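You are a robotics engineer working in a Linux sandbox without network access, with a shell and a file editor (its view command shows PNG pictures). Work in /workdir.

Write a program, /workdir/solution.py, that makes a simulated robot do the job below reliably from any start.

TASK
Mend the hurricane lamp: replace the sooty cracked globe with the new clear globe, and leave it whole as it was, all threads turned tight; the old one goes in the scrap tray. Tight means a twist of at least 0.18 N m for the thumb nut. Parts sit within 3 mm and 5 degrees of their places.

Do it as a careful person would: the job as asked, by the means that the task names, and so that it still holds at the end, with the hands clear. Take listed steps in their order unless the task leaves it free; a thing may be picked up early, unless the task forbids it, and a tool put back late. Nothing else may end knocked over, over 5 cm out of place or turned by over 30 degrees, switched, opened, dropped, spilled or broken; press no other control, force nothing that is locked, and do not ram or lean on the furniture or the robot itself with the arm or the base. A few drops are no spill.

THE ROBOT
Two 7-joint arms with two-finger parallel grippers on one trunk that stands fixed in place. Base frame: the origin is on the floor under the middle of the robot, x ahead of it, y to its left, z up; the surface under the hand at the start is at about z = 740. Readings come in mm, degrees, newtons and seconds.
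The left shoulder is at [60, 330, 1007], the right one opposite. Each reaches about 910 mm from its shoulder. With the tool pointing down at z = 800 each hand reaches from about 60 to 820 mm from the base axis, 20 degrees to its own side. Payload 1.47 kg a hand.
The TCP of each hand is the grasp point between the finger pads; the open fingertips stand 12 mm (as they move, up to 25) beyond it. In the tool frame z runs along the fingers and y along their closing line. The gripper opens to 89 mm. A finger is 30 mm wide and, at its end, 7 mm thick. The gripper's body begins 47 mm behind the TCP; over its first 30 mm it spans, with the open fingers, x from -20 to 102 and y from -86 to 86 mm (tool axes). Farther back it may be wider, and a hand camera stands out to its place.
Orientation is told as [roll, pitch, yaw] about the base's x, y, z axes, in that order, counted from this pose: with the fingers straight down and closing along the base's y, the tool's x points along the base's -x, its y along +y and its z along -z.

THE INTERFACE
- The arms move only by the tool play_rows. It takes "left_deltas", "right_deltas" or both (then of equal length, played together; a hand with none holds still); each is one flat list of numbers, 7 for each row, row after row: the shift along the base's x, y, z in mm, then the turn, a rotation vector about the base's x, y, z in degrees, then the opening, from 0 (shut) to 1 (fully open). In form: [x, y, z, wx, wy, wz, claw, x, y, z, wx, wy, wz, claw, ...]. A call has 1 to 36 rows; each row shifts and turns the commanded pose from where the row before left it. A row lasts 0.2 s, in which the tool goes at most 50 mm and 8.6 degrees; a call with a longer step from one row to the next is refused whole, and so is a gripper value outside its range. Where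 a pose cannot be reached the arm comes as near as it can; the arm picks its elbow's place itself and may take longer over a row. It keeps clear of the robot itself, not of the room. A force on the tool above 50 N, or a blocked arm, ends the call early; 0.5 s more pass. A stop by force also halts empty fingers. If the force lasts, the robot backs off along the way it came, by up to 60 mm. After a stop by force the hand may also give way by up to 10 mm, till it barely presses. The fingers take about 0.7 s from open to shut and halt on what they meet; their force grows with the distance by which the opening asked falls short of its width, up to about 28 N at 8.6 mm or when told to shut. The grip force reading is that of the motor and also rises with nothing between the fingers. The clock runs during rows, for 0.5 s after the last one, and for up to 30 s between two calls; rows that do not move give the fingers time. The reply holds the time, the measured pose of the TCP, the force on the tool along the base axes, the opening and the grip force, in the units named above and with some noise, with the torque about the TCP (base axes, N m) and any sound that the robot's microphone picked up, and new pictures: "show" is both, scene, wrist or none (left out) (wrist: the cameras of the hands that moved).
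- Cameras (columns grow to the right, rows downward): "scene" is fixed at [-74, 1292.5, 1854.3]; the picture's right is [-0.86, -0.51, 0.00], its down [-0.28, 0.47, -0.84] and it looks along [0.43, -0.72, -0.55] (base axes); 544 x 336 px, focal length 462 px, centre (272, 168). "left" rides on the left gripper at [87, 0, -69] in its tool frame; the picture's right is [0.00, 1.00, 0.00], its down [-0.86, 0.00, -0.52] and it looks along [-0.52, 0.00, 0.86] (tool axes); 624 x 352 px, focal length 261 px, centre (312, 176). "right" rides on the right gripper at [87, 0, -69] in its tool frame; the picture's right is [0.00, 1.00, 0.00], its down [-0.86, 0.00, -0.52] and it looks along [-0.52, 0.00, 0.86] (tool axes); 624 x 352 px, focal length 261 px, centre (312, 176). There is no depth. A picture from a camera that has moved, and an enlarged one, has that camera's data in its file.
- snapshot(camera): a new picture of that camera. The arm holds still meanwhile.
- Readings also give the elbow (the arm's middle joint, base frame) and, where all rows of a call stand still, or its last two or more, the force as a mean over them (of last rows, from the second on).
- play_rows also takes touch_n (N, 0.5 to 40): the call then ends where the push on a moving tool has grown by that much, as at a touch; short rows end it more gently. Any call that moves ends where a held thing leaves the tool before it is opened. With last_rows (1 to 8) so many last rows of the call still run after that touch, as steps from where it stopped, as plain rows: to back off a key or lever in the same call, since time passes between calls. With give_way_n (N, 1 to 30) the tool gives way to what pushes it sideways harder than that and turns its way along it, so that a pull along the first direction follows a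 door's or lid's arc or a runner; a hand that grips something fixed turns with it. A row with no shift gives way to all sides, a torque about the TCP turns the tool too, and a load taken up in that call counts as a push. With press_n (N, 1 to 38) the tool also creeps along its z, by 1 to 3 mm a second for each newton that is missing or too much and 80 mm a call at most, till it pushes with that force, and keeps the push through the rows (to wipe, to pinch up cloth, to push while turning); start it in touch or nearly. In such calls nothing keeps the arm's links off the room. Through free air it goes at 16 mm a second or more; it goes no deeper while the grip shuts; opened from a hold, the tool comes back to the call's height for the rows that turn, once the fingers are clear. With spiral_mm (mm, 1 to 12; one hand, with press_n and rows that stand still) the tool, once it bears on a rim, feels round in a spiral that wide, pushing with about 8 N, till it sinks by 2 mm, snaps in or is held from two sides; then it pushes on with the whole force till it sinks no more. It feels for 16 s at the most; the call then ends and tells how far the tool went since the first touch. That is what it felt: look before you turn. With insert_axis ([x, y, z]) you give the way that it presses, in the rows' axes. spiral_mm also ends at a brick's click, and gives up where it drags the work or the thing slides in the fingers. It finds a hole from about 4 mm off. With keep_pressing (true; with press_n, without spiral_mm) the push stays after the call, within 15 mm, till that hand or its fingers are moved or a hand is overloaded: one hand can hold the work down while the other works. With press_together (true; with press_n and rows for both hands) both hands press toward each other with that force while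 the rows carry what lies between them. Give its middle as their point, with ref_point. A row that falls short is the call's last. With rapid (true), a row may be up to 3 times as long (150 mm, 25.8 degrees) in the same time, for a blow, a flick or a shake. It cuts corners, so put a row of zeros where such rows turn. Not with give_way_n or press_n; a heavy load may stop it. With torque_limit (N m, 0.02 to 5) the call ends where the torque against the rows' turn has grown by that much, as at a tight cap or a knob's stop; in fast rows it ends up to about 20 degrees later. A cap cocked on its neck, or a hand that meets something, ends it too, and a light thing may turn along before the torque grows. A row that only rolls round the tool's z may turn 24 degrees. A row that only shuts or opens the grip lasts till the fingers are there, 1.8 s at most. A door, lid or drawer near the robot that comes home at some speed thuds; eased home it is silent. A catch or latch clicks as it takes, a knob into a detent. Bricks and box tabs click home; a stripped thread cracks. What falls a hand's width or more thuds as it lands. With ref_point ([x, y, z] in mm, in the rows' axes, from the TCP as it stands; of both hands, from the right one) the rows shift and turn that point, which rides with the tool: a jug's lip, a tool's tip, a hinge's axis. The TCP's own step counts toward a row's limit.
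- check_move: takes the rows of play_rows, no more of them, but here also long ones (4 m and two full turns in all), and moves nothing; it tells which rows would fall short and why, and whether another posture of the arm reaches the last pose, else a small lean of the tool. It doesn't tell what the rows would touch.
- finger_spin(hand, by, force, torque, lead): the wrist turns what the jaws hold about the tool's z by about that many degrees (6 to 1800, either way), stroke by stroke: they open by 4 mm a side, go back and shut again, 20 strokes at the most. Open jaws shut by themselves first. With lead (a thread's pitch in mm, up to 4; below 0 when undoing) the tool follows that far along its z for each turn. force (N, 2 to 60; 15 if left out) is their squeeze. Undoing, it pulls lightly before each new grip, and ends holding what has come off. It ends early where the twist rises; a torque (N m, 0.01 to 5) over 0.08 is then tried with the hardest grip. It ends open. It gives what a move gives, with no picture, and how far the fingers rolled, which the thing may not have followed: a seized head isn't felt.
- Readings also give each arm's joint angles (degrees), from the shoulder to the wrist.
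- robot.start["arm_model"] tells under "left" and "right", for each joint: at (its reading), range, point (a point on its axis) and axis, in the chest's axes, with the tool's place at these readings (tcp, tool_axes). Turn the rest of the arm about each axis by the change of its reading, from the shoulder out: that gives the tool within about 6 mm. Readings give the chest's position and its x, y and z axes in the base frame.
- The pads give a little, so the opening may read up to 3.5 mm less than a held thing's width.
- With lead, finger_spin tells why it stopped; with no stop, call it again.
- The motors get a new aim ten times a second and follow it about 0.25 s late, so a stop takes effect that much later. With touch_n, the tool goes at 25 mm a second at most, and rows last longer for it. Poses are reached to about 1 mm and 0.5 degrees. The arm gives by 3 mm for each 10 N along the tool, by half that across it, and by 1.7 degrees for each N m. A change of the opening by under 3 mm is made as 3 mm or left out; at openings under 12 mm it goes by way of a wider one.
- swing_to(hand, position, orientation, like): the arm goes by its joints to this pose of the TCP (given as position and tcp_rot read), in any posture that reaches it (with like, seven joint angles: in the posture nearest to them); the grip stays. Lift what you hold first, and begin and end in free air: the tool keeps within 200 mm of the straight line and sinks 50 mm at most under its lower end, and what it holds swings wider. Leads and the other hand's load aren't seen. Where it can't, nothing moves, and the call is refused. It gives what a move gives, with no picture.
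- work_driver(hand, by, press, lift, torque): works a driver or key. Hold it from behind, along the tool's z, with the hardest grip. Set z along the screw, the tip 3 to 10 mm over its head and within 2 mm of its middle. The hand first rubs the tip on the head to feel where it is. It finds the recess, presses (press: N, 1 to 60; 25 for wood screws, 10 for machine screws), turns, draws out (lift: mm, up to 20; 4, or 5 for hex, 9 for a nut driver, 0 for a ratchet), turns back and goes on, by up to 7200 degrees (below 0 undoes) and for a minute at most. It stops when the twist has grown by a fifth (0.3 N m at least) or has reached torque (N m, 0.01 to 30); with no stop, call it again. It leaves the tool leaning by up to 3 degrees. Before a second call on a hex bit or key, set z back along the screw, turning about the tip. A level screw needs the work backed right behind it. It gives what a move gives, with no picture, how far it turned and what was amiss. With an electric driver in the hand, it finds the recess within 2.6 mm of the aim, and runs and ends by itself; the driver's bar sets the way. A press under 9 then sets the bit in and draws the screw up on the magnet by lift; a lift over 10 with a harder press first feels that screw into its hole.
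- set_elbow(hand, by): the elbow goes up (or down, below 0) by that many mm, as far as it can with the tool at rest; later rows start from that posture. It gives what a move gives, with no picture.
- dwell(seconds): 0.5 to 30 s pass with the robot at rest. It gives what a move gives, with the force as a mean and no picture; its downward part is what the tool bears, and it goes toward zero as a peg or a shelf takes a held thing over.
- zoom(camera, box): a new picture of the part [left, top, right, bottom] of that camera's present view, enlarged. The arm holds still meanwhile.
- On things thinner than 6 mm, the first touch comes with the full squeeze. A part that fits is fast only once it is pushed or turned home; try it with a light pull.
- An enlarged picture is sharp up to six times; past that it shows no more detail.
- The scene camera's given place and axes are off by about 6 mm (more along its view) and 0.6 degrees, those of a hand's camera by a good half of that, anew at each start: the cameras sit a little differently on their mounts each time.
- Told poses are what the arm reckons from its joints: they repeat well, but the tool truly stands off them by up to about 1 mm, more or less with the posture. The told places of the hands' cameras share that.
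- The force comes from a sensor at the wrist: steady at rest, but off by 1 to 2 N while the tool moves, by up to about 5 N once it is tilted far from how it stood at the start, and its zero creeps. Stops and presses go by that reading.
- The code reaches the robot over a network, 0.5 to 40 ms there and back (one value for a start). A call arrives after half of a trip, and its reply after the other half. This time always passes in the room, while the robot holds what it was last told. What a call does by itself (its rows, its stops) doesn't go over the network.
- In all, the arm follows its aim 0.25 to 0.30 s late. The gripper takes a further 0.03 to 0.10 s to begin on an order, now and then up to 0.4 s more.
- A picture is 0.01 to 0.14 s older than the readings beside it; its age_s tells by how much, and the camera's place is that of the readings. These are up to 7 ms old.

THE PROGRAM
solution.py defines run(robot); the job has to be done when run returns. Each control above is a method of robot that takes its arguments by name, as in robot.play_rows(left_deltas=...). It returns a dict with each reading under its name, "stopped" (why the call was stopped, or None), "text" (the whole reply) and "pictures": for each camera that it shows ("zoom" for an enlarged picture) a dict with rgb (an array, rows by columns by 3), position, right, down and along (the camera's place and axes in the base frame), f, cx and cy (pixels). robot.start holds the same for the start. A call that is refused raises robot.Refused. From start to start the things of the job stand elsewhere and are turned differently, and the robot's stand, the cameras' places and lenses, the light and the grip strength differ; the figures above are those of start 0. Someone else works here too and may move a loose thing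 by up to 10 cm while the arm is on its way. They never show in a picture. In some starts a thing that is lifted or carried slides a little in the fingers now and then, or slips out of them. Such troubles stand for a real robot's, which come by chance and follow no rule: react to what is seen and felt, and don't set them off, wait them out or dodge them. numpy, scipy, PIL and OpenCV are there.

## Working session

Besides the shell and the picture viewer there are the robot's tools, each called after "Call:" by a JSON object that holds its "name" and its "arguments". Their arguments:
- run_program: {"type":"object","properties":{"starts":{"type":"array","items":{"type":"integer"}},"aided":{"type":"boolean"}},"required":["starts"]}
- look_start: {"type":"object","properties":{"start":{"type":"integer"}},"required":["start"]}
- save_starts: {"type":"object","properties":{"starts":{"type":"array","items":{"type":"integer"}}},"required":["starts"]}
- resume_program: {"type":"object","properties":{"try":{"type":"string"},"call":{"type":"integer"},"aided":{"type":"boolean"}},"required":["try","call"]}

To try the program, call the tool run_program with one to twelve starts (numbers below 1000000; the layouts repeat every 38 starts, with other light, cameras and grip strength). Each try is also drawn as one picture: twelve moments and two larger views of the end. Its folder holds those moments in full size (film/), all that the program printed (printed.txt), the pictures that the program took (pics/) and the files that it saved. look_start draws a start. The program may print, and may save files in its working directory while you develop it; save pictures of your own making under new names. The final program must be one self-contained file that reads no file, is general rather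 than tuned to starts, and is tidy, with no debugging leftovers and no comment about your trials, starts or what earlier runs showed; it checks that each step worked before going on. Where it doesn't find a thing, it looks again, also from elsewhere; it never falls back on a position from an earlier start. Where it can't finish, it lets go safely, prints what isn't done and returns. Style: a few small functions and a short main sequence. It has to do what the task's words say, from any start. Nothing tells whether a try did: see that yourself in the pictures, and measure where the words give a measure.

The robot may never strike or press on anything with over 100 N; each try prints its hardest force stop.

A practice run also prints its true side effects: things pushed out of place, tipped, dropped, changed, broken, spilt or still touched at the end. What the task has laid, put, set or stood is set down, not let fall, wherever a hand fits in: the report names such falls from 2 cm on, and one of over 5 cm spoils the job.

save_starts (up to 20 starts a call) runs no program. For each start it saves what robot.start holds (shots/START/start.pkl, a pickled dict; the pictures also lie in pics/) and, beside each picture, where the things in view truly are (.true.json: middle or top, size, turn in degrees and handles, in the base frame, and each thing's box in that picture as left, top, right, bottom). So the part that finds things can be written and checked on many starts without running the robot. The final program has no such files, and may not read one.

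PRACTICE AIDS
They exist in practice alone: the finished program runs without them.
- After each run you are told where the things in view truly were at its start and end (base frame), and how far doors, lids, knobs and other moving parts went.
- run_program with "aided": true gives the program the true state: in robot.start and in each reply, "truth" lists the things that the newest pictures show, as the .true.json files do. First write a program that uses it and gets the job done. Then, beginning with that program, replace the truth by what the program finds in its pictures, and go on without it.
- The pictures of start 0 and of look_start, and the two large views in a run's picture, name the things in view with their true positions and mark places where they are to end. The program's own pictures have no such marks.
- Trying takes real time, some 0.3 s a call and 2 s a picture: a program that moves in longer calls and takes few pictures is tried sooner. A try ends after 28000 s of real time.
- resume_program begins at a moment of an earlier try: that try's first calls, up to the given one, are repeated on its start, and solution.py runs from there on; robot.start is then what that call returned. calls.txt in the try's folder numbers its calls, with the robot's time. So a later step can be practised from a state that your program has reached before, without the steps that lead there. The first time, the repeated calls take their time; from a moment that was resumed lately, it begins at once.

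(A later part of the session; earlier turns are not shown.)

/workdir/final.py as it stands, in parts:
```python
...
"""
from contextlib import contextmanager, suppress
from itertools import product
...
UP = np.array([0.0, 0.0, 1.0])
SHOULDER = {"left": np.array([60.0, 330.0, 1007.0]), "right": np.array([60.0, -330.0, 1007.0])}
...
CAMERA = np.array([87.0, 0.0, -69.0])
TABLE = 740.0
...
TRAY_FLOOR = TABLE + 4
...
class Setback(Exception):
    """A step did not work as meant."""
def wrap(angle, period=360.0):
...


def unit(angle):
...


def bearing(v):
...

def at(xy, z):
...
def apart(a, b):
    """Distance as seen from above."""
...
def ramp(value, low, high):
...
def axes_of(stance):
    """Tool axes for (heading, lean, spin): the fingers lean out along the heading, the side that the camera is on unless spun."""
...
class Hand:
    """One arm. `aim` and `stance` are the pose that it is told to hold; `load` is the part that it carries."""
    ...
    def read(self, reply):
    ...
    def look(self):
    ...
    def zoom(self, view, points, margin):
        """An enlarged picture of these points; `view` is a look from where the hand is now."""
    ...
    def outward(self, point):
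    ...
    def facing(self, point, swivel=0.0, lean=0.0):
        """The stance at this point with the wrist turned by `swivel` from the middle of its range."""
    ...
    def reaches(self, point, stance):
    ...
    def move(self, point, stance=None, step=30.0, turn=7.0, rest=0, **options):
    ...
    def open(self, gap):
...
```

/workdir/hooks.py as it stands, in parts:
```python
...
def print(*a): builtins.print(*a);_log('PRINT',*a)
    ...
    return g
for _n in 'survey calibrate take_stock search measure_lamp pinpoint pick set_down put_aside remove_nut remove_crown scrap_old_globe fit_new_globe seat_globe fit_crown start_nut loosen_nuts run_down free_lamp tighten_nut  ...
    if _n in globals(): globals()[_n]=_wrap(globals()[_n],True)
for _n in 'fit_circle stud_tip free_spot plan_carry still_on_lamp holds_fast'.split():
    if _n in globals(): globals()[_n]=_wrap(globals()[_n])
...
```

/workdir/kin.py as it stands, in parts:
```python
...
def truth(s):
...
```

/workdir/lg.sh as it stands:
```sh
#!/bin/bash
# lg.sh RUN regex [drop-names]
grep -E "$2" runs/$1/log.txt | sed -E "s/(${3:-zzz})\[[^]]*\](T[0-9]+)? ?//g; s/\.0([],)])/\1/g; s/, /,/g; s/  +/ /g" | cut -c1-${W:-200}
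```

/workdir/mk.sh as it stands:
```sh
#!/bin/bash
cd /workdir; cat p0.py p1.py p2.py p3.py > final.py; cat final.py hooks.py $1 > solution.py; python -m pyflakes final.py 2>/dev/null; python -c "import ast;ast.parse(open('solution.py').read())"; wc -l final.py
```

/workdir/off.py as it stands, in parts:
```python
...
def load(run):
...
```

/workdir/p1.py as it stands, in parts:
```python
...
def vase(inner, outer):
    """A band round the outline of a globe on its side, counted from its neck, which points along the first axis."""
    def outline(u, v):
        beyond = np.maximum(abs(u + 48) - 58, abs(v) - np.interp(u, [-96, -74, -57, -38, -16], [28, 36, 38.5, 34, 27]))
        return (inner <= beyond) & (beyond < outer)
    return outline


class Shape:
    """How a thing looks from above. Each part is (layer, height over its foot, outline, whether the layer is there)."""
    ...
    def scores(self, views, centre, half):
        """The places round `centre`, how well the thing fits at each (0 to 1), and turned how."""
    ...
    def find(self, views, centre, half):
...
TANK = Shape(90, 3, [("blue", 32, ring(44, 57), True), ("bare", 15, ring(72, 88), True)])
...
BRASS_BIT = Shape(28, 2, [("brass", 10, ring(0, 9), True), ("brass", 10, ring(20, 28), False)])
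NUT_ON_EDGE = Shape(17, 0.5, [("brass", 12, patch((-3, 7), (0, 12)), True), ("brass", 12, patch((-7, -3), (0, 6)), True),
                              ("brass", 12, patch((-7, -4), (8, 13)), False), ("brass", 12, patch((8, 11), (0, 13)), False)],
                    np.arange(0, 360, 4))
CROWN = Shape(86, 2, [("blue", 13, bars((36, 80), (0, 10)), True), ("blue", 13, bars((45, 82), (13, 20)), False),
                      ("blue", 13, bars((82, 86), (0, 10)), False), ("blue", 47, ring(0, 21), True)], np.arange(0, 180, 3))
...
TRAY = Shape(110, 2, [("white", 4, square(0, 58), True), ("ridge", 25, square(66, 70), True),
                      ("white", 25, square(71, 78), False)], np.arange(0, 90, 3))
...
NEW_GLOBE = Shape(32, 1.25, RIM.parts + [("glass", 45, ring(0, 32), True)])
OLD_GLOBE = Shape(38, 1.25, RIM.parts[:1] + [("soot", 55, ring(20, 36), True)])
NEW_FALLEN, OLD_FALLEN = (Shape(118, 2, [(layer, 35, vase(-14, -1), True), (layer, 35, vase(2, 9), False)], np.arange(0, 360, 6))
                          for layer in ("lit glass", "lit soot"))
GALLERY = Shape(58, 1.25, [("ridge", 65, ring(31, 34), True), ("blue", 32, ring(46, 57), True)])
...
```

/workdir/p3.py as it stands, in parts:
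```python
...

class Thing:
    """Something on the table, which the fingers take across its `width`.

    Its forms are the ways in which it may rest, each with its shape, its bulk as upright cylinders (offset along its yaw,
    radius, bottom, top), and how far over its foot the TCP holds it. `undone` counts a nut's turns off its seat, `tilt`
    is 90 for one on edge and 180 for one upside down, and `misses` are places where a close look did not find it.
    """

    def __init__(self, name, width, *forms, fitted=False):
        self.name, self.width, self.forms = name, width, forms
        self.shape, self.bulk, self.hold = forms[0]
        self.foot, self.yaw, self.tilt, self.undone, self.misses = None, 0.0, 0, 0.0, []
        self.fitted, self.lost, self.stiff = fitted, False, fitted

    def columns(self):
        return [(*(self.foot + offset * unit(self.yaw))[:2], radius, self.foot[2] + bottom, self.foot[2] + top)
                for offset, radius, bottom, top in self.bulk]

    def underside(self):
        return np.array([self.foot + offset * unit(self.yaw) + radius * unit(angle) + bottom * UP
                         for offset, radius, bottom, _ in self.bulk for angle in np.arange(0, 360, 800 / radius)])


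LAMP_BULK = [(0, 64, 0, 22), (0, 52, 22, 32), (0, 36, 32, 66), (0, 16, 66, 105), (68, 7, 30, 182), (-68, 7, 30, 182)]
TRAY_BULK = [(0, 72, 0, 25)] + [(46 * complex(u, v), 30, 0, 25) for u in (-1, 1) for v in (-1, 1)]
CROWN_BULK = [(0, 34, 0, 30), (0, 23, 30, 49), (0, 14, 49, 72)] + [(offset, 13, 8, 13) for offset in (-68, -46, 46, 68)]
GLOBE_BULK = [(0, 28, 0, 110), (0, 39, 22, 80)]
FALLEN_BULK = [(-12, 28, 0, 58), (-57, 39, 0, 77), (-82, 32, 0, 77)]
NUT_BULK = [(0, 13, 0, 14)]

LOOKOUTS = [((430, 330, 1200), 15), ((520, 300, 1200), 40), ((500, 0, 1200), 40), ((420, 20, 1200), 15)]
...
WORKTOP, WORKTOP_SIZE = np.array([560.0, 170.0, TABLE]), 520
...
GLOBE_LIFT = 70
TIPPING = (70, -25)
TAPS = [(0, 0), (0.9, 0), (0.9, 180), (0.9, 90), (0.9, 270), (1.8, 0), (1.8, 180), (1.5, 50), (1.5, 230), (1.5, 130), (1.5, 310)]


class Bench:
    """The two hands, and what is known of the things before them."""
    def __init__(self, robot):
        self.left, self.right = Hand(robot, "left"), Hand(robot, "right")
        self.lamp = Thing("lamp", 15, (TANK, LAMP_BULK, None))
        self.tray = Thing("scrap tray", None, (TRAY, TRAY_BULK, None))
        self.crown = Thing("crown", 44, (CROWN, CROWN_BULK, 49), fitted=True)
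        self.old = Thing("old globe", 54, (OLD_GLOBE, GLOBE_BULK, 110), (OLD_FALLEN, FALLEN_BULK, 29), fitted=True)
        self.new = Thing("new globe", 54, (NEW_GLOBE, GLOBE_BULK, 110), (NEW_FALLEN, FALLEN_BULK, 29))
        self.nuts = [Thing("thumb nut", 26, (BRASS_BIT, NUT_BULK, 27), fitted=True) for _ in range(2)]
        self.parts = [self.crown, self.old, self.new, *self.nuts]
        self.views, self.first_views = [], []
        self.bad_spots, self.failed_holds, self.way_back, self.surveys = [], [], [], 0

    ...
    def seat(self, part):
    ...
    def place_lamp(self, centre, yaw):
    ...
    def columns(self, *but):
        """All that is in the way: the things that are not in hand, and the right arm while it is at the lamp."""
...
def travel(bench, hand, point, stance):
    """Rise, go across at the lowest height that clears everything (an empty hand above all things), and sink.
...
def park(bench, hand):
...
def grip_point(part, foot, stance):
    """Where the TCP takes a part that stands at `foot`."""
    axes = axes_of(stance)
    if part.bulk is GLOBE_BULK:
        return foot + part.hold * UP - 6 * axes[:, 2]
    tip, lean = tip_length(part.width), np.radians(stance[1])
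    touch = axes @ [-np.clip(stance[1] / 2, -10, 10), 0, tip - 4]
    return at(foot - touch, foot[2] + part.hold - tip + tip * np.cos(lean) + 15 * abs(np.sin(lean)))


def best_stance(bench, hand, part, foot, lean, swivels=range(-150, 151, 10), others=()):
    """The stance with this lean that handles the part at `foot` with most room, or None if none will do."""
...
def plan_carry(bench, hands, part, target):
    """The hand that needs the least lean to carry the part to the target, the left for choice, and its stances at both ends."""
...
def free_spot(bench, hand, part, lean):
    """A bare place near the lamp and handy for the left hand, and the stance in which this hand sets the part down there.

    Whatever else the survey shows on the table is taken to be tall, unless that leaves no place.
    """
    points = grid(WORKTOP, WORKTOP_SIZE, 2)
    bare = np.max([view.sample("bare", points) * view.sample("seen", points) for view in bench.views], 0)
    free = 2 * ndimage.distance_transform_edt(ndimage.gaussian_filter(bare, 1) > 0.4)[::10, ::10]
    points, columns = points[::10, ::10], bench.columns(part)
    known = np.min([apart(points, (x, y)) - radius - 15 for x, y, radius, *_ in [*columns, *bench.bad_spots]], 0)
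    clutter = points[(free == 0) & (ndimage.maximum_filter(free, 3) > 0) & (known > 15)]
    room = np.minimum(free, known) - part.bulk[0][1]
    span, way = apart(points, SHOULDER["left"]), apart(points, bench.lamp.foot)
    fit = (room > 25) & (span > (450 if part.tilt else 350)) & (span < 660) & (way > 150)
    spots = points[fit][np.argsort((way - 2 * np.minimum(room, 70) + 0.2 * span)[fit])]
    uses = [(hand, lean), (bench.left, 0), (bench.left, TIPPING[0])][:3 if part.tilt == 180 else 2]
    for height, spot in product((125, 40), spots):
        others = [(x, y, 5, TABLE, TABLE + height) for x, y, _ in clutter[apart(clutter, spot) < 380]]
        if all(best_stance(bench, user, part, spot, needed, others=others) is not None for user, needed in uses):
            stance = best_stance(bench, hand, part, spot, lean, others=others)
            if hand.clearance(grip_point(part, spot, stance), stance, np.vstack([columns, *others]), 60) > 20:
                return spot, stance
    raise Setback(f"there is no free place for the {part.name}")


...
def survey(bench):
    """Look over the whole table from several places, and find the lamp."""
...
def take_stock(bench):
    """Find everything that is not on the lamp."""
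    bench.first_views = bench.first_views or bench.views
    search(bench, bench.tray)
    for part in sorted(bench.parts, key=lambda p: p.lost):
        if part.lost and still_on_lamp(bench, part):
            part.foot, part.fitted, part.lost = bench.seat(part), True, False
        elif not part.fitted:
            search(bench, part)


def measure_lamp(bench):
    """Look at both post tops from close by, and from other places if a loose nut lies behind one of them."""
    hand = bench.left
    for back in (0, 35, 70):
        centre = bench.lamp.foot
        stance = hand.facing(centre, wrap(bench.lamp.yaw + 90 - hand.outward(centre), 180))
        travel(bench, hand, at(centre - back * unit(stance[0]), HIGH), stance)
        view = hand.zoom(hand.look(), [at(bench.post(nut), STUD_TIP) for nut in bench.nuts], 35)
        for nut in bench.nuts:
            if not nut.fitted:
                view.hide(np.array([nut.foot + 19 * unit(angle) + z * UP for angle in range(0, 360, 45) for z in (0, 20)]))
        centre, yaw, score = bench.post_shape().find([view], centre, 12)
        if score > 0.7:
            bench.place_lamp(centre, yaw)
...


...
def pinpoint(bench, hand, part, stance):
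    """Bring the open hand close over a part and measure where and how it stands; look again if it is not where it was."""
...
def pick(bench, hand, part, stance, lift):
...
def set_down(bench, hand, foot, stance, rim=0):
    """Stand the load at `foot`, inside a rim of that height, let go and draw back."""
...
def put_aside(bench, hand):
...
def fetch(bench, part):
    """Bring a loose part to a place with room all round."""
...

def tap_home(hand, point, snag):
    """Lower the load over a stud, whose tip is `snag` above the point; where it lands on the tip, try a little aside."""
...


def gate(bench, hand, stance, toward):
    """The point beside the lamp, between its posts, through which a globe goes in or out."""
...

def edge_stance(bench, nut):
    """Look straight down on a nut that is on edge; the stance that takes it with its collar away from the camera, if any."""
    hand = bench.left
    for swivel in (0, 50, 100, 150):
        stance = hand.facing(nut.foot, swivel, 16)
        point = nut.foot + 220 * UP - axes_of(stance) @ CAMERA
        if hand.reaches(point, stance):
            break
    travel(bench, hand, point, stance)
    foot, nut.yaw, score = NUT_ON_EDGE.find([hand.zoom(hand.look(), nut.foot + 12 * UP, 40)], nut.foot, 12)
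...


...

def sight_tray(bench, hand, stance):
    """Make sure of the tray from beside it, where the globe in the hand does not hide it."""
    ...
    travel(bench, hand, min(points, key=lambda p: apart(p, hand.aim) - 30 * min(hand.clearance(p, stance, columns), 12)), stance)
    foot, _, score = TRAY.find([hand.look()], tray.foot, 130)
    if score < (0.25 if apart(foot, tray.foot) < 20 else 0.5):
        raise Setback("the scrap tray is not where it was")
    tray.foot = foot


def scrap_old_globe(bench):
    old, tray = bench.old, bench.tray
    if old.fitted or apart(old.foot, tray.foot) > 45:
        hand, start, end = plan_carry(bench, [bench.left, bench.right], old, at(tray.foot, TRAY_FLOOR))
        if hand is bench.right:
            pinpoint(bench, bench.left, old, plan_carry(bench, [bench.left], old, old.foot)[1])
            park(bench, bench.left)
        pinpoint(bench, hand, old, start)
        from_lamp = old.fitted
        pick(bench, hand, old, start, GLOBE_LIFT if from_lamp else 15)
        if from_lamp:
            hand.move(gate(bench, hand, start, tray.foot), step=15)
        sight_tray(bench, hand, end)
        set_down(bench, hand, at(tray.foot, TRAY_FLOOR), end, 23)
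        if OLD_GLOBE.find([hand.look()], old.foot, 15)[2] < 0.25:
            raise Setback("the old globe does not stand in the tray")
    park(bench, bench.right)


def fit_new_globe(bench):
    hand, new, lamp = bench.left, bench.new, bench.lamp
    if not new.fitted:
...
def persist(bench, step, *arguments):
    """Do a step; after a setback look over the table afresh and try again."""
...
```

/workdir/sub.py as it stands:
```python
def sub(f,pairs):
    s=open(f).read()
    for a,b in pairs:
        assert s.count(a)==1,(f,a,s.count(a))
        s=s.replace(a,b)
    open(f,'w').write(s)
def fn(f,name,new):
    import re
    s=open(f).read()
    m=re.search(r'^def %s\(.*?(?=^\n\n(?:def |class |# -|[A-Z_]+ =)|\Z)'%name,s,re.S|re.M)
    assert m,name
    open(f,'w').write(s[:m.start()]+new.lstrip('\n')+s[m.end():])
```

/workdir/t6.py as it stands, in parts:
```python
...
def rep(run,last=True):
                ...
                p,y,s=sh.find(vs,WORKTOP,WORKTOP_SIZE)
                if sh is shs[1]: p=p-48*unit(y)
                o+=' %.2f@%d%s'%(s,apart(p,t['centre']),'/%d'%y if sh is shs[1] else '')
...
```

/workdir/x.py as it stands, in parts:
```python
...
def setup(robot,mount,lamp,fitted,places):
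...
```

```bash
cd /workdir; python - <<'EOF'
from sub import *
sub('p3.py',[('''    Its forms are the ways in which it may rest, each with its shape, its bulk as upright cylinders (offset along its yaw,
    radius, bottom, top), and how far over its foot the TCP holds it. `undone` counts a nut's turns off its seat, `tilt`
    is 90 for one on edge and 180 for one upside down, and `misses` are places where a close look did not find it.
''','''    Its forms are the ways in which it may rest, each with its shape, its bulk as upright cylinders (offset, bearing,
    radius, bottom, top), and how far over its foot the TCP holds it. `undone` counts a nut's turns off its seat, `tilt`
    is 90 for one on edge and 180 for one upside down, and `misses` are places where a close look did not find it.
'''),
('''        return [(*(self.foot + offset * unit(self.yaw))[:2], radius, self.foot[2] + bottom, self.foot[2] + top)
                for offset, radius, bottom, top in self.bulk]

    def underside(self):
        return np.array([self.foot + offset * unit(self.yaw) + radius * unit(angle) + bottom * UP
                         for offset, radius, bottom, _ in self.bulk for angle in np.arange(0, 360, 800 / radius)])
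''','''        return [(*(self.foot + offset * unit(self.yaw + turn))[:2], radius, self.foot[2] + bottom, self.foot[2] + top)
                for offset, turn, radius, bottom, top in self.bulk]

    def underside(self):
        return np.array([at((x, y), bottom) + radius * unit(angle)
                         for x, y, radius, bottom, _ in self.columns() for angle in np.arange(0, 360, 800 / radius)])
'''),
('''LAMP_BULK = [(0, 64, 0, 22), (0, 52, 22, 32), (0, 36, 32, 66), (0, 16, 66, 105), (68, 7, 30, 182), (-68, 7, 30, 182)]
TRAY_BULK = [(0, 72, 0, 25)] + [(46 * complex(u, v), 30, 0, 25) for u in (-1, 1) for v in (-1, 1)]
CROWN_BULK = [(0, 34, 0, 30), (0, 23, 30, 49), (0, 14, 49, 72)] + [(offset, 13, 8, 13) for offset in (-68, -46, 46, 68)]
GLOBE_BULK = [(0, 28, 0, 110), (0, 39, 22, 80)]
FALLEN_BULK = [(-12, 28, 0, 58), (-57, 39, 0, 77), (-82, 32, 0, 77)]
NUT_BULK = [(0, 13, 0, 14)]
''','''LAMP_BULK = [(0, 0, 64, 0, 22), (0, 0, 52, 22, 32), (0, 0, 36, 32, 66), (0, 0, 16, 66, 105),
             (68, 0, 7, 30, 182), (68, 180, 7, 30, 182)]
TRAY_BULK = [(0, 0, 75, 0, 25)] + [(60, turn, 33, 0, 25) for turn in (45, 135, 225, 315)]
CROWN_BULK = [(0, 0, 34, 0, 30), (0, 0, 23, 30, 49), (0, 0, 14, 49, 72)] + [(arm, 0, 13, 8, 13) for arm in (-68, -46, 46, 68)]
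GLOBE_BULK = [(0, 0, 28, 0, 110), (0, 0, 39, 22, 80)]
FALLEN_BULK = [(12, 180, 30, 0, 58), (57, 180, 39, 0, 77), (82, 180, 34, 0, 77)]
NUT_BULK = [(0, 0, 13, 0, 14)]
'''),
("part.bulk[0][1]","part.bulk[0][2]"),
('''TIPPING = (70, -25)
''','''TIPPING = (70, -25)
NECK = 104
NECK_GRIPS = [(0, -10), (0, 0), (0, 12), (180, 12), (180, 24), (180, 36)]
'''),
("    foot, _, score = TRAY.find([hand.look()], tray.foot, 130)","    foot, yaw, score = TRAY.find([hand.look()], tray.foot, 130)"),
("    tray.foot = foot\n","    tray.foot, tray.yaw = foot, yaw\n"),
("    search(bench, bench.tray)","    search(bench, bench.tray, bench.views)"),
("            search(bench, part)\n","            search(bench, part, bench.views)\n"),
('''def measure_lamp(bench):''','''def look_down(bench, point, height):
    """Look with the left camera from straight above the point, or as nearly so as the arm reaches."""
    hand = bench.left
    stances = [hand.facing(point, swivel, 16) for swivel in (0, 50, 100, 150)]
    poses = [(point + height * UP - axes_of(stance) @ CAMERA, stance) for stance in stances]
    travel(bench, hand, *max(poses, key=lambda pose: hand.reaches(*pose)))
    return hand.look()


def measure_lamp(bench):'''),
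('''def tap_home(''','''def plan_or_fetch(bench, hands, part, target):
    with suppress(Setback):
        return plan_carry(bench, hands, part, target)
    if not part.fitted:
        fetch(bench, part)
    return plan_carry(bench, hands, part, target)


def tap_home('''),
('''def sight_tray(''','''def neck_grip(bench, globe):
    """A hand and stance that take a fallen globe by its neck, and whether a level hand would then hold it upright."""
    for (turn, lean), hand in product(NECK_GRIPS, (bench.left, bench.right)):
        swivel = np.clip(wrap(globe.yaw + turn - hand.outward(globe.foot)), -160, 160)
        stance = best_stance(bench, hand, globe, globe.foot, lean, [swivel])
        if stance is not None:
            return hand, stance, lean <= 0
    raise Setback(f"the {globe.name} lies where no hand can take it")


def stand_up(bench, globe):
    """If a globe has fallen over, stand it on a free place; where it lies awkwardly, lay it on one first."""
    for _ in range(4):
        if globe.bulk is FALLEN_BULK:
            search(bench, globe, [look_down(bench, globe.foot - NECK / 2 * unit(globe.yaw), 330)])
        if globe.bulk is GLOBE_BULK:
            return
        hand, stance, upright = neck_grip(bench, globe)
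        if hand is bench.right:
            park(bench, bench.left)
        hand.open(globe.width + 18)
        travel(bench, hand, grip_point(globe, globe.foot, stance) - 32 * axes_of(stance)[:, 2], stance)
        pick(bench, hand, globe, stance, 15)
        if upright:
            globe.shape, globe.bulk, globe.hold = globe.forms[0]
            spot, stance = free_spot(bench, hand, globe, 90)
            hand.load_foot = -NECK * UP @ axes_of(stance)
            set_down(bench, hand, spot, stance)
        else:
            put_aside(bench, hand)
        park(bench, hand)
    raise Setback(f"the {globe.name} will not stand")


def sight_tray('''),
('''        measure_lamp(bench)
        _, start, end = plan_carry(bench, [hand], new, bench.seat(new))
''','''        stand_up(bench, new)
        measure_lamp(bench)
        _, start, end = plan_or_fetch(bench, [hand], new, bench.seat(new))
'''),
])
fn('p3.py','search','''
def search(bench, thing, views):
    """Find a loose thing anywhere in these views, most readily near where it was.

    What looked like a loose nut or a fallen globe in the first survey is something else.
    """
    found = []
    for form, z in product(thing.forms, (TABLE, TRAY_FLOOR) if thing in bench.parts else (TABLE,)):
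        shape, bulk, _ = form
        points, score, yaw = shape.scores(views, at(WORKTOP, z), WORKTOP_SIZE)
        if bulk in (NUT_BULK, FALLEN_BULK):
            score -= ndimage.maximum_filter(shape.scores(bench.first_views, at(WORKTOP, z), WORKTOP_SIZE)[1], 9)
        if thing in bench.nuts:
            other = next(nut for nut in bench.nuts if nut is not thing)
            score *= (apart(points, bench.lamp.foot) > 70) & (other.lost | (apart(points, other.foot) > 20))
        if thing.foot is not None and not thing.lost:
            score *= 1 - 0.5 * ramp(apart(points, thing.foot), 120, 200)
        for place in thing.misses:
            score *= 1 - 0.4 * (apart(points, place) < 20)
        best = np.unravel_index(score.argmax(), score.shape)
        found.append((score[best], points[best], float(yaw[best]), form))
    score, foot, yaw, form = max(found, key=lambda entry: entry[0])
    if score < 0.25:
        raise Setback(f"the {thing.name} is not in sight")
    in_tray = thing is not bench.tray and apart(foot, bench.tray.foot) < 65
    thing.foot, thing.yaw = at(foot, TRAY_FLOOR if in_tray else TABLE), yaw
    thing.shape, thing.bulk, thing.hold = form
    thing.fitted = thing.lost = False
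''')
fn('p3.py','edge_stance','''
def edge_stance(bench, nut):
    """The stance that takes a nut that is on edge with its collar away from the camera, if any."""
    hand, view = bench.left, look_down(bench, nut.foot, 220)
    foot, nut.yaw, score = NUT_ON_EDGE.find([hand.zoom(view, nut.foot + 12 * UP, 40)], nut.foot, 12)
    if score > 0.4:
        nut.foot = foot
        return best_stance(bench, hand, nut, foot, 0, [np.clip(wrap(nut.yaw - hand.outward(foot)), -160, 160)])
''')
fn('p3.py','scrap_old_globe','''
def scrap_old_globe(bench):
    old, tray = bench.old, bench.tray
    if old.bulk is FALLEN_BULK and old.foot[2] == TRAY_FLOOR:
        return
    stand_up(bench, old)
    hand, start, end = plan_or_fetch(bench, [bench.left, bench.right], old, at(tray.foot, TRAY_FLOOR))
    if hand is bench.right:
        pinpoint(bench, bench.left, old, plan_carry(bench, [bench.left], old, old.foot)[1])
        park(bench, bench.left)
    pinpoint(bench, hand, old, start)
    from_lamp = old.fitted
    pick(bench, hand, old, start, GLOBE_LIFT if from_lamp else 15)
    if from_lamp:
        hand.move(gate(bench, hand, start, tray.foot), step=15)
    sight_tray(bench, hand, end)
    set_down(bench, hand, at(tray.foot, TRAY_FLOOR), end, 23)
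    if OLD_GLOBE.find([hand.look()], old.foot, 15)[2] < 0.25:
        raise Setback("the old globe does not stand in the tray")
    park(bench, bench.right)
''')
sub('hooks.py',[("edge_stance tap_home'","edge_stance tap_home stand_up'"),("still_on_lamp holds_fast'","still_on_lamp holds_fast neck_grip'")])
EOF
grep -n "yaw" p3.py | grep -v lamp | cut -c1-150
```

```text
15:        self.foot, self.yaw, self.tilt, self.undone, self.misses = None, 0.0, 0, 0.0, []
19:        return [(*(self.foot + offset * unit(self.yaw + turn))[:2], radius, self.foot[2] + bottom, self.foot[2] + top)
196:    centre, yaw, post_score = bench.post_shape().find(views, centre, 15)
246:        points, score, yaw = shape.scores(views, at(WORKTOP, z), WORKTOP_SIZE)
257:        found.append((score[best], points[best], float(yaw[best]), form))
258:    score, foot, yaw, form = max(found, key=lambda entry: entry[0])
262:    thing.foot, thing.yaw = at(foot, TRAY_FLOOR if in_tray else TABLE), yaw
307:        centre, yaw, score = bench.post_shape().find([view], centre, 12)
343:        foot, yaw, score = part.shape.find([view], part.foot, 12 if part.fitted else 30)
349:            part.yaw += wrap(yaw - part.yaw, 180)
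595:    foot, nut.yaw, score = NUT_ON_EDGE.find([hand.zoom(view, nut.foot + 12 * UP, 40)], nut.foot, 12)
598:        return best_stance(bench, hand, nut, foot, 0, [np.clip(wrap(nut.yaw - hand.outward(foot)), -160, 160)])
685:    swivel = wrap(crown.yaw + 90 - hand.outward(crown.foot), 180)
691:    crown, arms = hand.load, unit(hand.stance[0] + hand.load_yaw)
696:    crown.foot, crown.yaw = holes.mean(0) - 13 * UP, bearing(holes[0] - holes[1])
737:        swivel = np.clip(wrap(globe.yaw + turn - hand.outward(globe.foot)), -160, 160)
748:            search(bench, globe, [look_down(bench, globe.foot - NECK / 2 * unit(globe.yaw), 330)])
774:    foot, yaw, score = TRAY.find([hand.look()], tray.foot, 130)
777:    tray.foot, tray.yaw = foot, yaw
```

```bash
cd /workdir; python - <<'EOF'
from sub import *
sub('p3.py',[('''    if hand is bench.right:
        pinpoint(bench, bench.left, old, plan_carry(bench, [bench.left], old, old.foot)[1])
        park(bench, bench.left)
    pinpoint(bench, hand, old, start)
    from_lamp = old.fitted
''','''    from_lamp = old.fitted
    if hand is bench.right:
        if from_lamp:
            pinpoint(bench, bench.left, old, plan_carry(bench, [bench.left], old, old.foot)[1])
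        park(bench, bench.left)
    pinpoint(bench, hand, old, start)
''')])
EOF
cat >> exp.py <<'EOF'
def from_run(robot,name,k,fitted):
    """bench as it was at picture k of an earlier run"""
    S=pickle.load(open('/workdir/runs/%s/shots.pkl'%name,'rb'));Tr={}
    for s in S[:k+1]:
        if s['truth'] and not s['zoom']:
            n={}
            for t in s['truth']: n.setdefault(t['name'],[]).append([*t.get('centre',t.get('top'))[:2],t['yaw']])
            if len(n.get('thumb nut',[]))<2: n.pop('thumb nut',0)
            Tr.update(n)
    pl=dict(crown=Tr['lamp crown'][0],old=Tr['sooty cracked globe'][0],new=Tr['clear globe'][0],n0=Tr['thumb nut'][0],n1=Tr['thumb nut'][1],tray=Tr['scrap tray'][0])
    b=setup(robot,S[-1]['mount'],Tr['lamp tank'][0],fitted,{k:v for k,v in pl.items() if k not in fitted})
    for s in S[:4]:
        s['pic']['rgb']=cv2.imdecode(s['pic']['rgb'],1);h=Hand.__new__(Hand);h.gap,h.pos,h.axes,h.gain,h.mount=s['gap'],s['pos'],s['axes'],s['gain'],S[-1]['mount'];b.first_views.append(h.view(s['pic']))
    b.views=b.first_views;b.left.gain=S[k]['gain']
    return b
EOF
cat > e1.py <<'EOF'

@experiment
def run(robot):
    b=from_run(robot,'040_start116',25,[])
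    b.old.lost=b.new.lost=True
    survey(b);take_stock(b)
    print(persist(b,scrap_old_globe) and persist(b,fit_new_globe))
EOF
cat exp.py e1.py > x.py; ./mk.sh x.py; tail -2 runs/043_start116/calls.txt
```

```text
1377 final.py
297 477.3 s snapshot
298 477.3 s zoom
```

Call:
{"name": "resume_program", "arguments": {"try": "043_start116", "call": 298, "aided": true}}

```text
start 116: the program ran to its end; ended at 939 s after 147 calls; force stops 0; side effects: none; picture: runs/044_start116/film.png
truly, at the start (base frame, mm): lamp tank middle [584.0, 201.0, 831.0], turned -71.0 degrees; clear globe middle [544.0, -197.0, 795.0], turned 33.0 degrees; lamp crown middle [584.0, 201.0, 934.0], turned -71.0 degrees; thumb nut middle [562.0, 265.0, 918.0], turned -71.0 degrees; thumb nut middle [607.0, 136.0, 918.0], turned -71.0 degrees; sooty cracked globe middle [584.0, 201.0, 851.0], turned -71.0 degrees; scrap tray top [522.0, -14.0, 744.0], turned -103.0 degrees; scrap tray middle [522.0, -14.0, 752.0], turned -103.0 degrees
truly, at the end (base frame, mm): lamp tank middle [582.0, 199.0, 831.0], turned -67.0 degrees; clear globe middle [689.0, 126.0, 776.0], turned -92.0 degrees; lamp crown middle [699.0, 329.0, 776.0], turned -56.0 degrees; thumb nut middle [421.0, 149.0, 747.0], turned -45.0 degrees; thumb nut middle [439.0, 269.0, 747.0], turned 21.0 degrees; sooty cracked globe middle [405.0, -22.0, 777.0], turned 156.0 degrees; scrap tray top [522.0, -14.0, 744.0], turned -103.0 degrees; scrap tray middle [522.0, -14.0, 752.0], turned -103.0 degrees
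scrap old globe: the old globe lies where no hand can take it
scrap old globe: the old globe lies where no hand can take it
scrap old globe: the old globe lies where no hand can take it
scrap old globe: the old globe lies where no hand can take it
scrap old globe: the old globe lies where no hand can take it
scrap old globe: the old globe lies where no hand can take it
scrap old globe: the old globe lies where no hand can take it
False
```

```bash
cd /workdir; r=$(ls runs | tail -1); W=170 ./lg.sh $r '.' 'tank|crown|tray|nut' | grep -v -E "still_on|> (search|take_stock|free_lamp)" | head -70
```

```text
 0.0 place_lamp (582,199) -67.0 -> None
 0.0 place_lamp (582,199) -67.0 -> None
 0.0 > survey 
 484.1 PIC 0 call 5 snapshot clear[689,126,776,-92]T101 sooty[405,-22,777,156]T102
 485.7 PIC 1 call 7 snapshot clear[689,126,776,-92]T101 sooty[405,-22,777,156]T102
 489.3 PIC 2 call 9 snapshot clear[689,126,776,-92]T101 sooty[405,-22,777,156]T102
 490.9 PIC 3 call 11 snapshot clear[689,126,776,-92]T101 sooty[405,-22,777,156]T102
 490.9 find TANK (_,_,_,_) [560,170,740] 520 -> ([584,197,740],0,0.757)
 490.9 find POSTS (_,_,_,_) [584,197,740] 15 -> ([584,197,740],112.5,0.695)
 490.9 place_lamp [584,197,740] 112.5 -> None
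 490.9 find RIM (_,_,_,_) [584,197,796] 8 -> ([582.75,198.25,796],0,0.267)
 490.9 find RIM (_,_,_,_) [584,197,796] 8 -> ([582.75,198.25,796],0,0.267)
 490.9 > scrap_old_globe 
 490.9 > stand_up old globe
 526.9 creep L [361.35,22.44,979.69] -> None pos [361.8,22.4,979.7] F [-0.6,0.2,-0.8] tw 0.02 gap 88.1 J [16,-21,27,139,14,45,-11]
 526.9 PIC 4 call 15 snapshot clear[689,126,776,-92]T101 sooty[405,-22,777,156]T102 
 526.9 ! neck_grip old globe the old globe lies where no hand can take it
 526.9 PRINT scrap old globe: the old globe lies where no hand can take it
 526.9 > stand_clear 
 542.6 > survey 
 554.0 PIC 5 call 26 snapshot clear[689,126,776,-92]T101 sooty[405,-22,777,156]T102
 555.5 PIC 6 call 28 snapshot clear[689,126,776,-92]T101 sooty[405,-22,777,156]T102
 558.3 PIC 7 call 30 snapshot clear[689,126,776,-92]T101 sooty[405,-22,777,156]T102
 560.6 PIC 8 call 32 snapshot clear[689,126,776,-92]T101 sooty[405,-22,777,156]T102
 560.6 find TANK (_,_,_,_) [560,170,740] 520 -> ([584,197,740],0,0.761)
 560.6 find POSTS (_,_,_,_) [584,197,740] 15 -> ([584,197,740],112.5,0.775)
 560.6 place_lamp [584,197,740] 112.5 -> None
 560.6 > scrap_old_globe 
 560.6 > stand_up old globe
 597.4 creep L [359.74,18.82,979.69] -> None pos [360.1,18.5,980.6] F [-0.8,0.6,-0.9] tw 0.02 gap 88.1 J [20,-21,25,139,13,45,-9]
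 597.4 PIC 9 call 36 snapshot clear[689,126,776,-92]T101 sooty[405,-22,777,156]T102 
 597.4 ! neck_grip old globe the old globe lies where no hand can take it
 597.4 PRINT scrap old globe: the old globe lies where no hand can take it
 597.4 > stand_clear 
 613.3 > survey 
 623.3 PIC 10 call 47 snapshot clear[689,126,776,-92]T101 sooty[405,-22,777,156]T102
 625.5 PIC 11 call 49 snapshot clear[689,126,776,-92]T101 sooty[405,-22,777,156]T102
 628.3 PIC 12 call 51 snapshot clear[689,126,776,-92]T101 sooty[405,-22,777,156]T102
 629.8 PIC 13 call 53 snapshot clear[689,126,776,-92]T101 sooty[405,-22,777,156]T102
 629.8 find TANK (_,_,_,_) [560,170,740] 520 -> ([581,194,740],0,0.734)
 629.8 find POSTS (_,_,_,_) [581,194,740] 15 -> ([584,197,740],112.5,0.67)
 629.8 place_lamp [584,197,740] 112.5 -> None
 629.8 > scrap_old_globe 
 629.8 > stand_up old globe
 665.8 creep L [359.48,22.57,979.69] -> None pos [359.4,22.6,979.5] F [-1.3,0.4,-0.8] tw 0.04 gap 88.1 J [6,-24,37,139,21,47,-16]
 665.8 PIC 14 call 57 snapshot clear[689,126,776,-92]T101 sooty[405,-22,777,156]T102 
 665.8 ! neck_grip old globe the old globe lies where no hand can take it
 665.8 PRINT scrap old globe: the old globe lies where no hand can take it
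 665.8 > stand_clear 
 681.9 > survey 
 692.2 PIC 15 call 68 snapshot clear[689,126,776,-92]T101 sooty[405,-22,777,156]T102
 693.6 PIC 16 call 70 snapshot clear[689,126,776,-92]T101 sooty[405,-22,777,156]T102
 696.5 PIC 17 call 72 snapshot clear[689,126,776,-92]T101 sooty[405,-22,777,156]T102
 698.1 PIC 18 call 74 snapshot clear[689,126,776,-92]T101 sooty[405,-22,777,156]T102
 698.1 find TANK (_,_,_,_) [560,170,740] 520 -> ([584,197,740],0,0.766)
 698.1 find POSTS (_,_,_,_) [584,197,740] 15 -> ([584,197,740],112.5,0.728)
 698.1 place_lamp [584,197,740] 112.5 -> None
 698.1 > scrap_old_globe 
 698.1 > stand_up old globe
 734.0 creep L [359.61,20.69,979.69] -> None pos [359.9,20.3,980.3] F [-0.8,0.7,-1] tw 0.01 gap 88.1 J [18,-21,26,139,14,45,-10]
 734.0 PIC 19 call 78 snapshot clear[689,126,776,-92]T101 sooty[405,-22,777,156]T102 
 734.0 ! neck_grip old globe the old globe lies where no hand can take it
 734.0 PRINT scrap old globe: the old globe lies where no hand can take it
 734.0 > stand_clear 
 750.3 > survey 
 762.4 PIC 20 call 90 snapshot clear[689,126,776,-92]T101 sooty[405,-22,777,156]T102
 763.8 PIC 21 call 92 snapshot clear[689,126,776,-92]T101 sooty[405,-22,777,156]T102
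 766.6 PIC 22 call 94 snapshot clear[689,126,776,-92]T101 sooty[405,-22,777,156]T102
 768.2 PIC 23 call 96 snapshot clear[689,126,776,-92]T101 sooty[405,-22,777,156]T102
 768.2 find TANK (_,_,_,_) [560,170,740] 520 -> ([584,197,740],0,0.758)
```

```bash
cd /workdir; python - <<'EOF'
from sub import *
sub('p0.py',[("from contextlib import","from collections import namedtuple\nfrom contextlib import")])
sub('p1.py',[('''counted from its neck, which points along the first axis."""''','''counted from its belly; its neck points along the first axis."""'''),
("abs(u + 48) - 58, abs(v) - np.interp(u, [-96, -74, -57, -38, -16], [28, 36, 38.5, 34, 27]))","abs(u - 9) - 58, abs(v) - np.interp(u, [-39, -17, 0, 19, 41], [28, 36, 38.5, 34, 27]))"),
('''(Shape(118, 2, [(layer, 35, vase(-14, -1), True), (layer, 35, vase(2, 9), False)], np.arange(0, 360, 6))
                          for layer''','''(Shape(84, 2, [(layer, 35, vase(-14, -1), True), (layer, 35, vase(2, 9), False)], np.arange(0, 360, 6))
                          for layer''')])
s=open('p3.py').read()
a=s.index('class Thing:');b=s.index('    def columns(self):')
s=s[:a]+'''Form = namedtuple("Form", "shape bulk width hold ahead", defaults=(0, 0, 0))


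class Thing:
    """Something on the table, with the forms in which it may be found.

    A form gives its shape, its bulk as upright cylinders (offset, bearing, radius, bottom, top), the width across which
    the fingers take it, and how far over and ahead of its foot the TCP then is. `undone` counts a nut's turns off its seat,
    `tilt` is 90 for one on edge and 180 for one upside down, and `misses` are places where a close look did not find it.
    """

    def __init__(self, name, *forms, fitted=False):
        self.name, self.forms = name, forms
        self.foot, self.yaw, self.tilt, self.undone, self.misses = None, 0.0, 0, 0.0, []
        self.fitted, self.lost, self.stiff = fitted, False, fitted
        self.take_form(forms[0])

    def take_form(self, form):
        self.shape, self.bulk, self.width, self.hold, self.ahead = form

'''+s[b:]
open('p3.py','w').write(s)
sub('p3.py',[("FALLEN_BULK = [(12, 180, 30, 0, 58), (57, 180, 39, 0, 77), (82, 180, 34, 0, 77)]","FALLEN_BULK = [(-25, 0, 34, 0, 77), (0, 0, 39, 0, 77), (45, 0, 30, 0, 58)]"),
('''NUT_BULK = [(0, 0, 13, 0, 14)]
''','''NUT_BULK = [(0, 0, 13, 0, 14)]
BY_NECK, BY_BELLY = (FALLEN_BULK, 54, 29, 57), (FALLEN_BULK, 77, 46, 0)
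'''),
('''NECK = 104
NECK_GRIPS = [(0, -10), (0, 0), (0, 12), (180, 12), (180, 24), (180, 36)]
''','''NECK_HEIGHT = 104
'''),
('''        self.lamp = Thing("lamp", 15, (TANK, LAMP_BULK, None))
        self.tray = Thing("scrap tray", None, (TRAY, TRAY_BULK, None))
        self.crown = Thing("crown", 44, (CROWN, CROWN_BULK, 49), fitted=True)
        self.old = Thing("old globe", 54, (OLD_GLOBE, GLOBE_BULK, 110), (OLD_FALLEN, FALLEN_BULK, 29), fitted=True)
        self.new = Thing("new globe", 54, (NEW_GLOBE, GLOBE_BULK, 110), (NEW_FALLEN, FALLEN_BULK, 29))
        self.nuts = [Thing("thumb nut", 26, (BRASS_BIT, NUT_BULK, 27), fitted=True) for _ in range(2)]
''','''        self.lamp = Thing("lamp", Form(TANK, LAMP_BULK, 15))
        self.tray = Thing("scrap tray", Form(TRAY, TRAY_BULK))
        self.crown = Thing("crown", Form(CROWN, CROWN_BULK, 44, 49), fitted=True)
        self.old = Thing("old globe", Form(OLD_GLOBE, GLOBE_BULK, 54, 110), Form(OLD_FALLEN, *BY_BELLY), fitted=True)
        self.new = Thing("new globe", Form(NEW_GLOBE, GLOBE_BULK, 54, 110), Form(NEW_FALLEN, *BY_BELLY))
        self.nuts = [Thing("thumb nut", Form(BRASS_BIT, NUT_BULK, 26, 27), fitted=True) for _ in range(2)]
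'''),
('''        shape, bulk, _ = form
        points, score, yaw = shape.scores(views, at(WORKTOP, z), WORKTOP_SIZE)
        if bulk in (NUT_BULK, FALLEN_BULK):
            score -= ndimage.maximum_filter(shape.scores(''','''        points, score, yaw = form.shape.scores(views, at(WORKTOP, z), WORKTOP_SIZE)
        if form.bulk in (NUT_BULK, FALLEN_BULK):
            score -= ndimage.maximum_filter(form.shape.scores('''),
("    thing.shape, thing.bulk, thing.hold = form\n","    thing.take_form(form)\n"),
("    touch = axes @ [-np.clip(stance[1] / 2, -10, 10), 0, tip - 4]\n","    touch = axes @ [-np.clip(stance[1] / 2, -10, 10), 0, tip - 4] - part.ahead * unit(part.yaw)\n"),
("globe.foot - NECK / 2 * unit(globe.yaw), 330","globe.foot, 330"),
("        hand, stance, upright = neck_grip(bench, globe)\n","        hand, stance = fallen_grip(bench, globe)\n"),
('''        if upright:
            globe.shape, globe.bulk, globe.hold = globe.forms[0]
''','''        if globe.ahead:
            globe.take_form(globe.forms[0])
'''),
("-NECK * UP @","-NECK_HEIGHT * UP @"),
('''"""If a globe has fallen over, stand it on a free place; where it lies awkwardly, lay it on one first."""''','''"""If a globe has fallen over, take it by its neck and stand it up with a level hand; lay it in the open first if need be."""'''),
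])
s=open('p3.py').read();s=s.replace('def neck_grip','def fallen_grip');open('p3.py','w').write(s)
fn('p3.py','fallen_grip','''
def fallen_grip(bench, globe):
    """A hand and stance that take a fallen globe: by its neck where there is room for that, or else by its belly."""
    grips = [*product([BY_NECK], (-10, 0), [0]), *product([BY_BELLY], (0, 12, -12, 24, 36), (0, 180))]
    for (grip, lean, turn), hand in product(grips, (bench.left, bench.right)):
        globe.take_form(Form(globe.shape, *grip))
        swivel = np.clip(wrap(globe.yaw + turn - hand.outward(globe.foot)), -160, 160)
        stance = best_stance(bench, hand, globe, globe.foot, lean, [swivel])
        if stance is not None:
            return hand, stance
    raise Setback(f"the {globe.name} lies where no hand can take it")
''')
sub('hooks.py',[("neck_grip","fallen_grip")])
sub('t6.py',[("p=p-48*unit(y)","p=p+9*unit(y)")])
EOF
cat > t7.py <<'EOF'
import sys,pickle
from kin import truth
exec(open('final.py').read())
rng=np.random.default_rng(0);from collections import Counter
C=Counter();bad=[]
for s in range(38):
    class R: start=pickle.load(open(f'shots/{s}/start.pkl','rb'))
    t=truth(s);L,ly=t['lamp tank'];b=Bench(R);b.place_lamp(L,ly)
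    for p in b.parts: p.fitted=False;p.foot=at((300,600),740)
    b.new.foot=at(t['clear globe'][0],740);b.tray.foot=at(t['scrap tray'][0],740);b.tray.yaw=t['scrap tray'][1]
    g=b.old;n=0
    while n<12:
        g.take_form(g.forms[1]);g.foot=at(L,740)+unit(rng.uniform(0,360))*rng.uniform(80,230);g.yaw=rng.uniform(0,360)
        c=b.columns(g);d=min((apart(c,k)-c[:,2]-k[2]).min() for k in g.columns())
        if d<-4 or (n%2 and d>2) or g.foot[0]<320 or g.foot[0]>max(L[0]+110,b.tray.foot[0]+60): continue
        n+=1
        try: h,st=fallen_grip(b,g);C[n%2,'neck' if g.ahead else 'belly%d'%st[1]]+=1
        except Setback: C[n%2,'none']+=1;bad.append((round(apart(g.foot,L)),round(apart(g.foot,b.new.foot)),round(apart(g.foot,SHOULDER['left'])),round(wrap(g.yaw-bearing(L-g.foot)))))
print(sorted(C.items()));print(sorted(bad))
EOF
./mk.sh; python t7.py; cat exp.py e1.py > x.py; ./mk.sh x.py
```

```text
1385 final.py
[((0, 'belly-12'), 2), ((0, 'belly0'), 67), ((0, 'belly12'), 10), ((0, 'belly24'), 6), ((0, 'neck'), 78), ((0, 'none'), 65), ((1, 'belly0'), 63), ((1, 'belly12'), 3), ((1, 'belly24'), 7), ((1, 'belly36'), 3), ((1, 'neck'), 140), ((1, 'none'), 12)]
[(100, 170, 633, -99), (100, 244, 459, -98), (100, 335, 754, -90), (100, 379, 688, -67), (101, 168, 486, -97), (101, 250, 474, -66), (101, 286, 664, 109), (101, 323, 756, 90), (102, 127, 616, 101), (102, 149, 587, -70), (102, 250, 300, 101), (102, 279, 455, 76), (103, 99, 676, -98), (103, 253, 505, -74), (104, 139, 557, -90), (104, 158, 526, -72), (104, 245, 439, 69), (104, 271, 630, -86), (105, 131, 566, 87), (106, 281, 509, 72), (107, 258, 523, 77), (107, 260, 555, 76), (108, 108, 565, 86), (108, 235, 701, 74), (108, 296, 686, 99), (109, 104, 482, -125), (109, 228, 723, 62), (109, 248, 719, -58), (109, 381, 718, 61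), (110, 386, 718, 73), (111, 119, 473, -79), (111, 207, 612, 65), (111, 291, 549, -102), (112, 234, 704, -94), (112, 352, 606, -51), (114, 130, 617, -119), (114, 212, 497, 56), (114, 298, 556, -64), (115, 107, 509, 142), (116, 100, 704, 64), (116, 345, 649, 47), (116, 366, 620, -46), (118, 181, 511, 67), (119, 105, 640, -99), (119, 277, 327, 49), (121, 104, 446, -162), (121, 241, 713, 154), (124, 86, 510, 179), (125, 91, 628, -141), (127, 143, 515, -125), (127, 256, 735, 170), (130, 97, 470, 35), (134, 92, 493, -11), (134, 111, 561, -171), (134, 230, 599, -124), (136, 104, 643, -15), (137, 104, 427, -33), (142, 305, 799, 66), (143, 99, 511, -19), (149, 111, 715, 85), (150, 119, 723, -88), (153, 78, 544, -41), (153, 196, 711, -103), (154, 91, 459, -21), (154, 104, 572, -167), (157, 87, 605, 60), (163, 400, 731, -157), (164, 80, 515, -4), (176, 79, 626, 94), (182, 316, 738, -77), (186, 304, 753, 87), (188, 194, 807, 102), (195, 74, 636, -167), (205, 212, 825, 100), (206, 74, 462, 159), (208, 74, 563, 21), (226, 87, 555, -174)]
1385 final.py
```

Call:
{"name": "resume_program", "arguments": {"try": "043_start116", "call": 298, "aided": true}}

```text
start 116: the program ran to its end; ended at 892 s after 187 calls; force stops 0; side effects: none; picture: runs/045_start116/film.png
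truly, at the start (base frame, mm): lamp tank middle [584.0, 201.0, 831.0], turned -71.0 degrees; clear globe middle [544.0, -197.0, 795.0], turned 33.0 degrees; lamp crown middle [584.0, 201.0, 934.0], turned -71.0 degrees; thumb nut middle [562.0, 265.0, 918.0], turned -71.0 degrees; thumb nut middle [607.0, 136.0, 918.0], turned -71.0 degrees; sooty cracked globe middle [584.0, 201.0, 851.0], turned -71.0 degrees; scrap tray top [522.0, -14.0, 744.0], turned -103.0 degrees; scrap tray middle [522.0, -14.0, 752.0], turned -103.0 degrees
truly, at the end (base frame, mm): lamp tank middle [582.0, 199.0, 831.0], turned -67.0 degrees; clear globe middle [582.0, 198.0, 851.0], turned -89.0 degrees; lamp crown middle [699.0, 329.0, 776.0], turned -56.0 degrees; thumb nut middle [421.0, 149.0, 747.0], turned -45.0 degrees; thumb nut middle [439.0, 269.0, 747.0], turned 21.0 degrees; sooty cracked globe middle [523.0, -16.0, 799.0], turned 23.0 degrees; scrap tray top [522.0, -14.0, 744.0], turned -103.0 degrees; scrap tray middle [522.0, -14.0, 752.0], turned -103.0 degrees; leaflet middle [828.0, 26.0, 873.0], turned -93.0 degrees; hanging eye middle [720.0, 440.0, 764.0], turned -90.0 degrees; perch ring middle [565.0, 470.0, 746.0], turned -90.0 degrees
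True
```

```bash
cd /workdir; r=$(ls runs | tail -1); W=170 ./lg.sh $r 'PIC|fallen|free_spot|lower|grasp|!|STOP' 'tank|crown|tray|nut' | awk '{k=$6$7} $2!="PIC" || k!=p {print} $2=="PIC"{p=k}' | head -50
```

```text
 484.9 PIC 0 call 5 snapshot clear[689,126,776,-92]T101 sooty[405,-22,777,156]T102
 522.5 fallen_grip old globe -> (L,[84,0,0])
 550.3 grasp L old globe -> None pos [404.1,-30.1,786.2] F [-0.9,0.8,-0.7] tw 0 gap 76.9 J [8,28,40,121,-27,41,149]
 551.3 free_spot L old globe 0 -> ([420,370,740],[6.34,0,0])
 564.9 lower L [419.91,369.96,786.2] -> 0.0999 pos [420.2,370.3,786.3] F [-1,0.6,-0.3] tw 0 gap 76.9 J [-29,1,23,151,-1,28,0]
 577.1 fallen_grip old globe -> (L,[6,-10,0])
 603.1 grasp L old globe -> None pos [478.4,379.8,771.4] F [-0.9,0.4,-0.6] tw 0.01 gap 53.1 J [-17,18,10,130,-4,43,2]
 604.0 free_spot L old globe 90 -> ([320,90,740],[-122.71,90,0])
 621.5 lower L [320,90,844] -> 3 pos [320,89.9,847] F [-0.8,0.6,0.5] tw 0.18 gap 53.1 J [4,33,-1,130,62,99,-165]
 650.7 grasp L old globe -> None pos [321.3,85.6,855.6] F [-1.7,0.3,-0.2] tw 0.01 gap 54.1 J [4,-14,39,149,13,43,-10]
 669.8 lower L [523.94,-16.42,859.6] -> -0.101 pos [524.1,-16.4,859.5] F [-1.2,0.1,-0.3] tw -0.01 gap 54.1 J [6,32,36,98,-22,57,14]
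 677.4 fallen_grip new globe -> (L,[-42,0,0])
 702.9 grasp L new globe -> None pos [693.6,120,786.5] F [-1.4,0.4,-0.7] tw 0 gap 74.9 J [0,55,29,71,-27,61,-11]
 703.9 free_spot L new globe 0 -> ([420,370,740],[6.34,0,0])
 725.6 lower L [419.81,369.79,786.5] -> 0.199 pos [421.3,369.7,786.7] F [-1,0.2,-0.7] tw 0 gap 74.9 J [-28,1,22,151,-1,28,0]
 737.8 PIC 10 call 110 snapshot clear[413,369,776,-45]T101 sooty[523,-16,799,23]
 737.8 fallen_grip new globe -> (L,[166.03,0,0])
 766.8 grasp L new globe -> None pos [419,368.1,785.6] F [-0.9,0.3,-0.8] tw 0 gap 77.9 J [-100,-12,97,150,23,30,143]
 767.8 free_spot L new globe 0 -> ([420,370,740],[6.34,0,0])
 778.7 lower L [420.97,370.26,785.6] -> 0.4 pos [421.4,370.4,786] F [-1.1,0,-1.2] tw 0 gap 77.9 J [-59,2,52,151,-3,28,2]
 791.4 PIC 11 call 132 snapshot clear[428,374,776,155]T101 sooty[523,-16,799,23]
 791.4 fallen_grip new globe -> (L,[30,-10,0])
 818.2 grasp L new globe -> None pos [472,397.6,771.8] F [-1.1,0.7,-1.4] tw 0.05 gap 52.5 J [-22,17,11,131,0,42,19]
 819.2 free_spot L new globe 90 -> ([320,90,740],[-122.71,90,0])
 835.4 lower L [320,90,844] -> 2.2 pos [319.4,89.8,846.2] F [-0.5,0.7,0.2] tw 0.15 gap 52.5 J [5,33,-2,130,62,99,-166]
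 854.1 PIC 12 call 157 snapshot clear[319,85,795,-108] sooty[523,-16,799,23] 
 854.1 PIC 13 call 158 zoom 
 864.4 PIC 14 call 162 snapshot clear[319,85,795,-108] sooty[523,-16,799,23] 
 864.4 PIC 15 call 163 zoom 
 869.8 grasp L new globe -> None pos [319.6,84.7,855.1] F [-1.3,0.3,-1.2] tw 0 gap 53.5 J [5,-14,39,149,13,43,-10]
 877.5 PIC 16 call 172 snapshot clear[583,198,921,-89] sooty[523,-16,799,23] 
 886.8 lower L [583.33,197.46,911.1] -> 0.0995 pos [583.4,197.2,911.2] F [-0.5,0.7,-1] tw 0.01 gap 53.5 J [-8,18,24,106,-8,58,-4]
 892.3 PIC 17 call 182 snapshot clear[582,198,851,-89] sooty[523,-16,799,23] 
 892.3 PIC 18 call 183 zoom 
```

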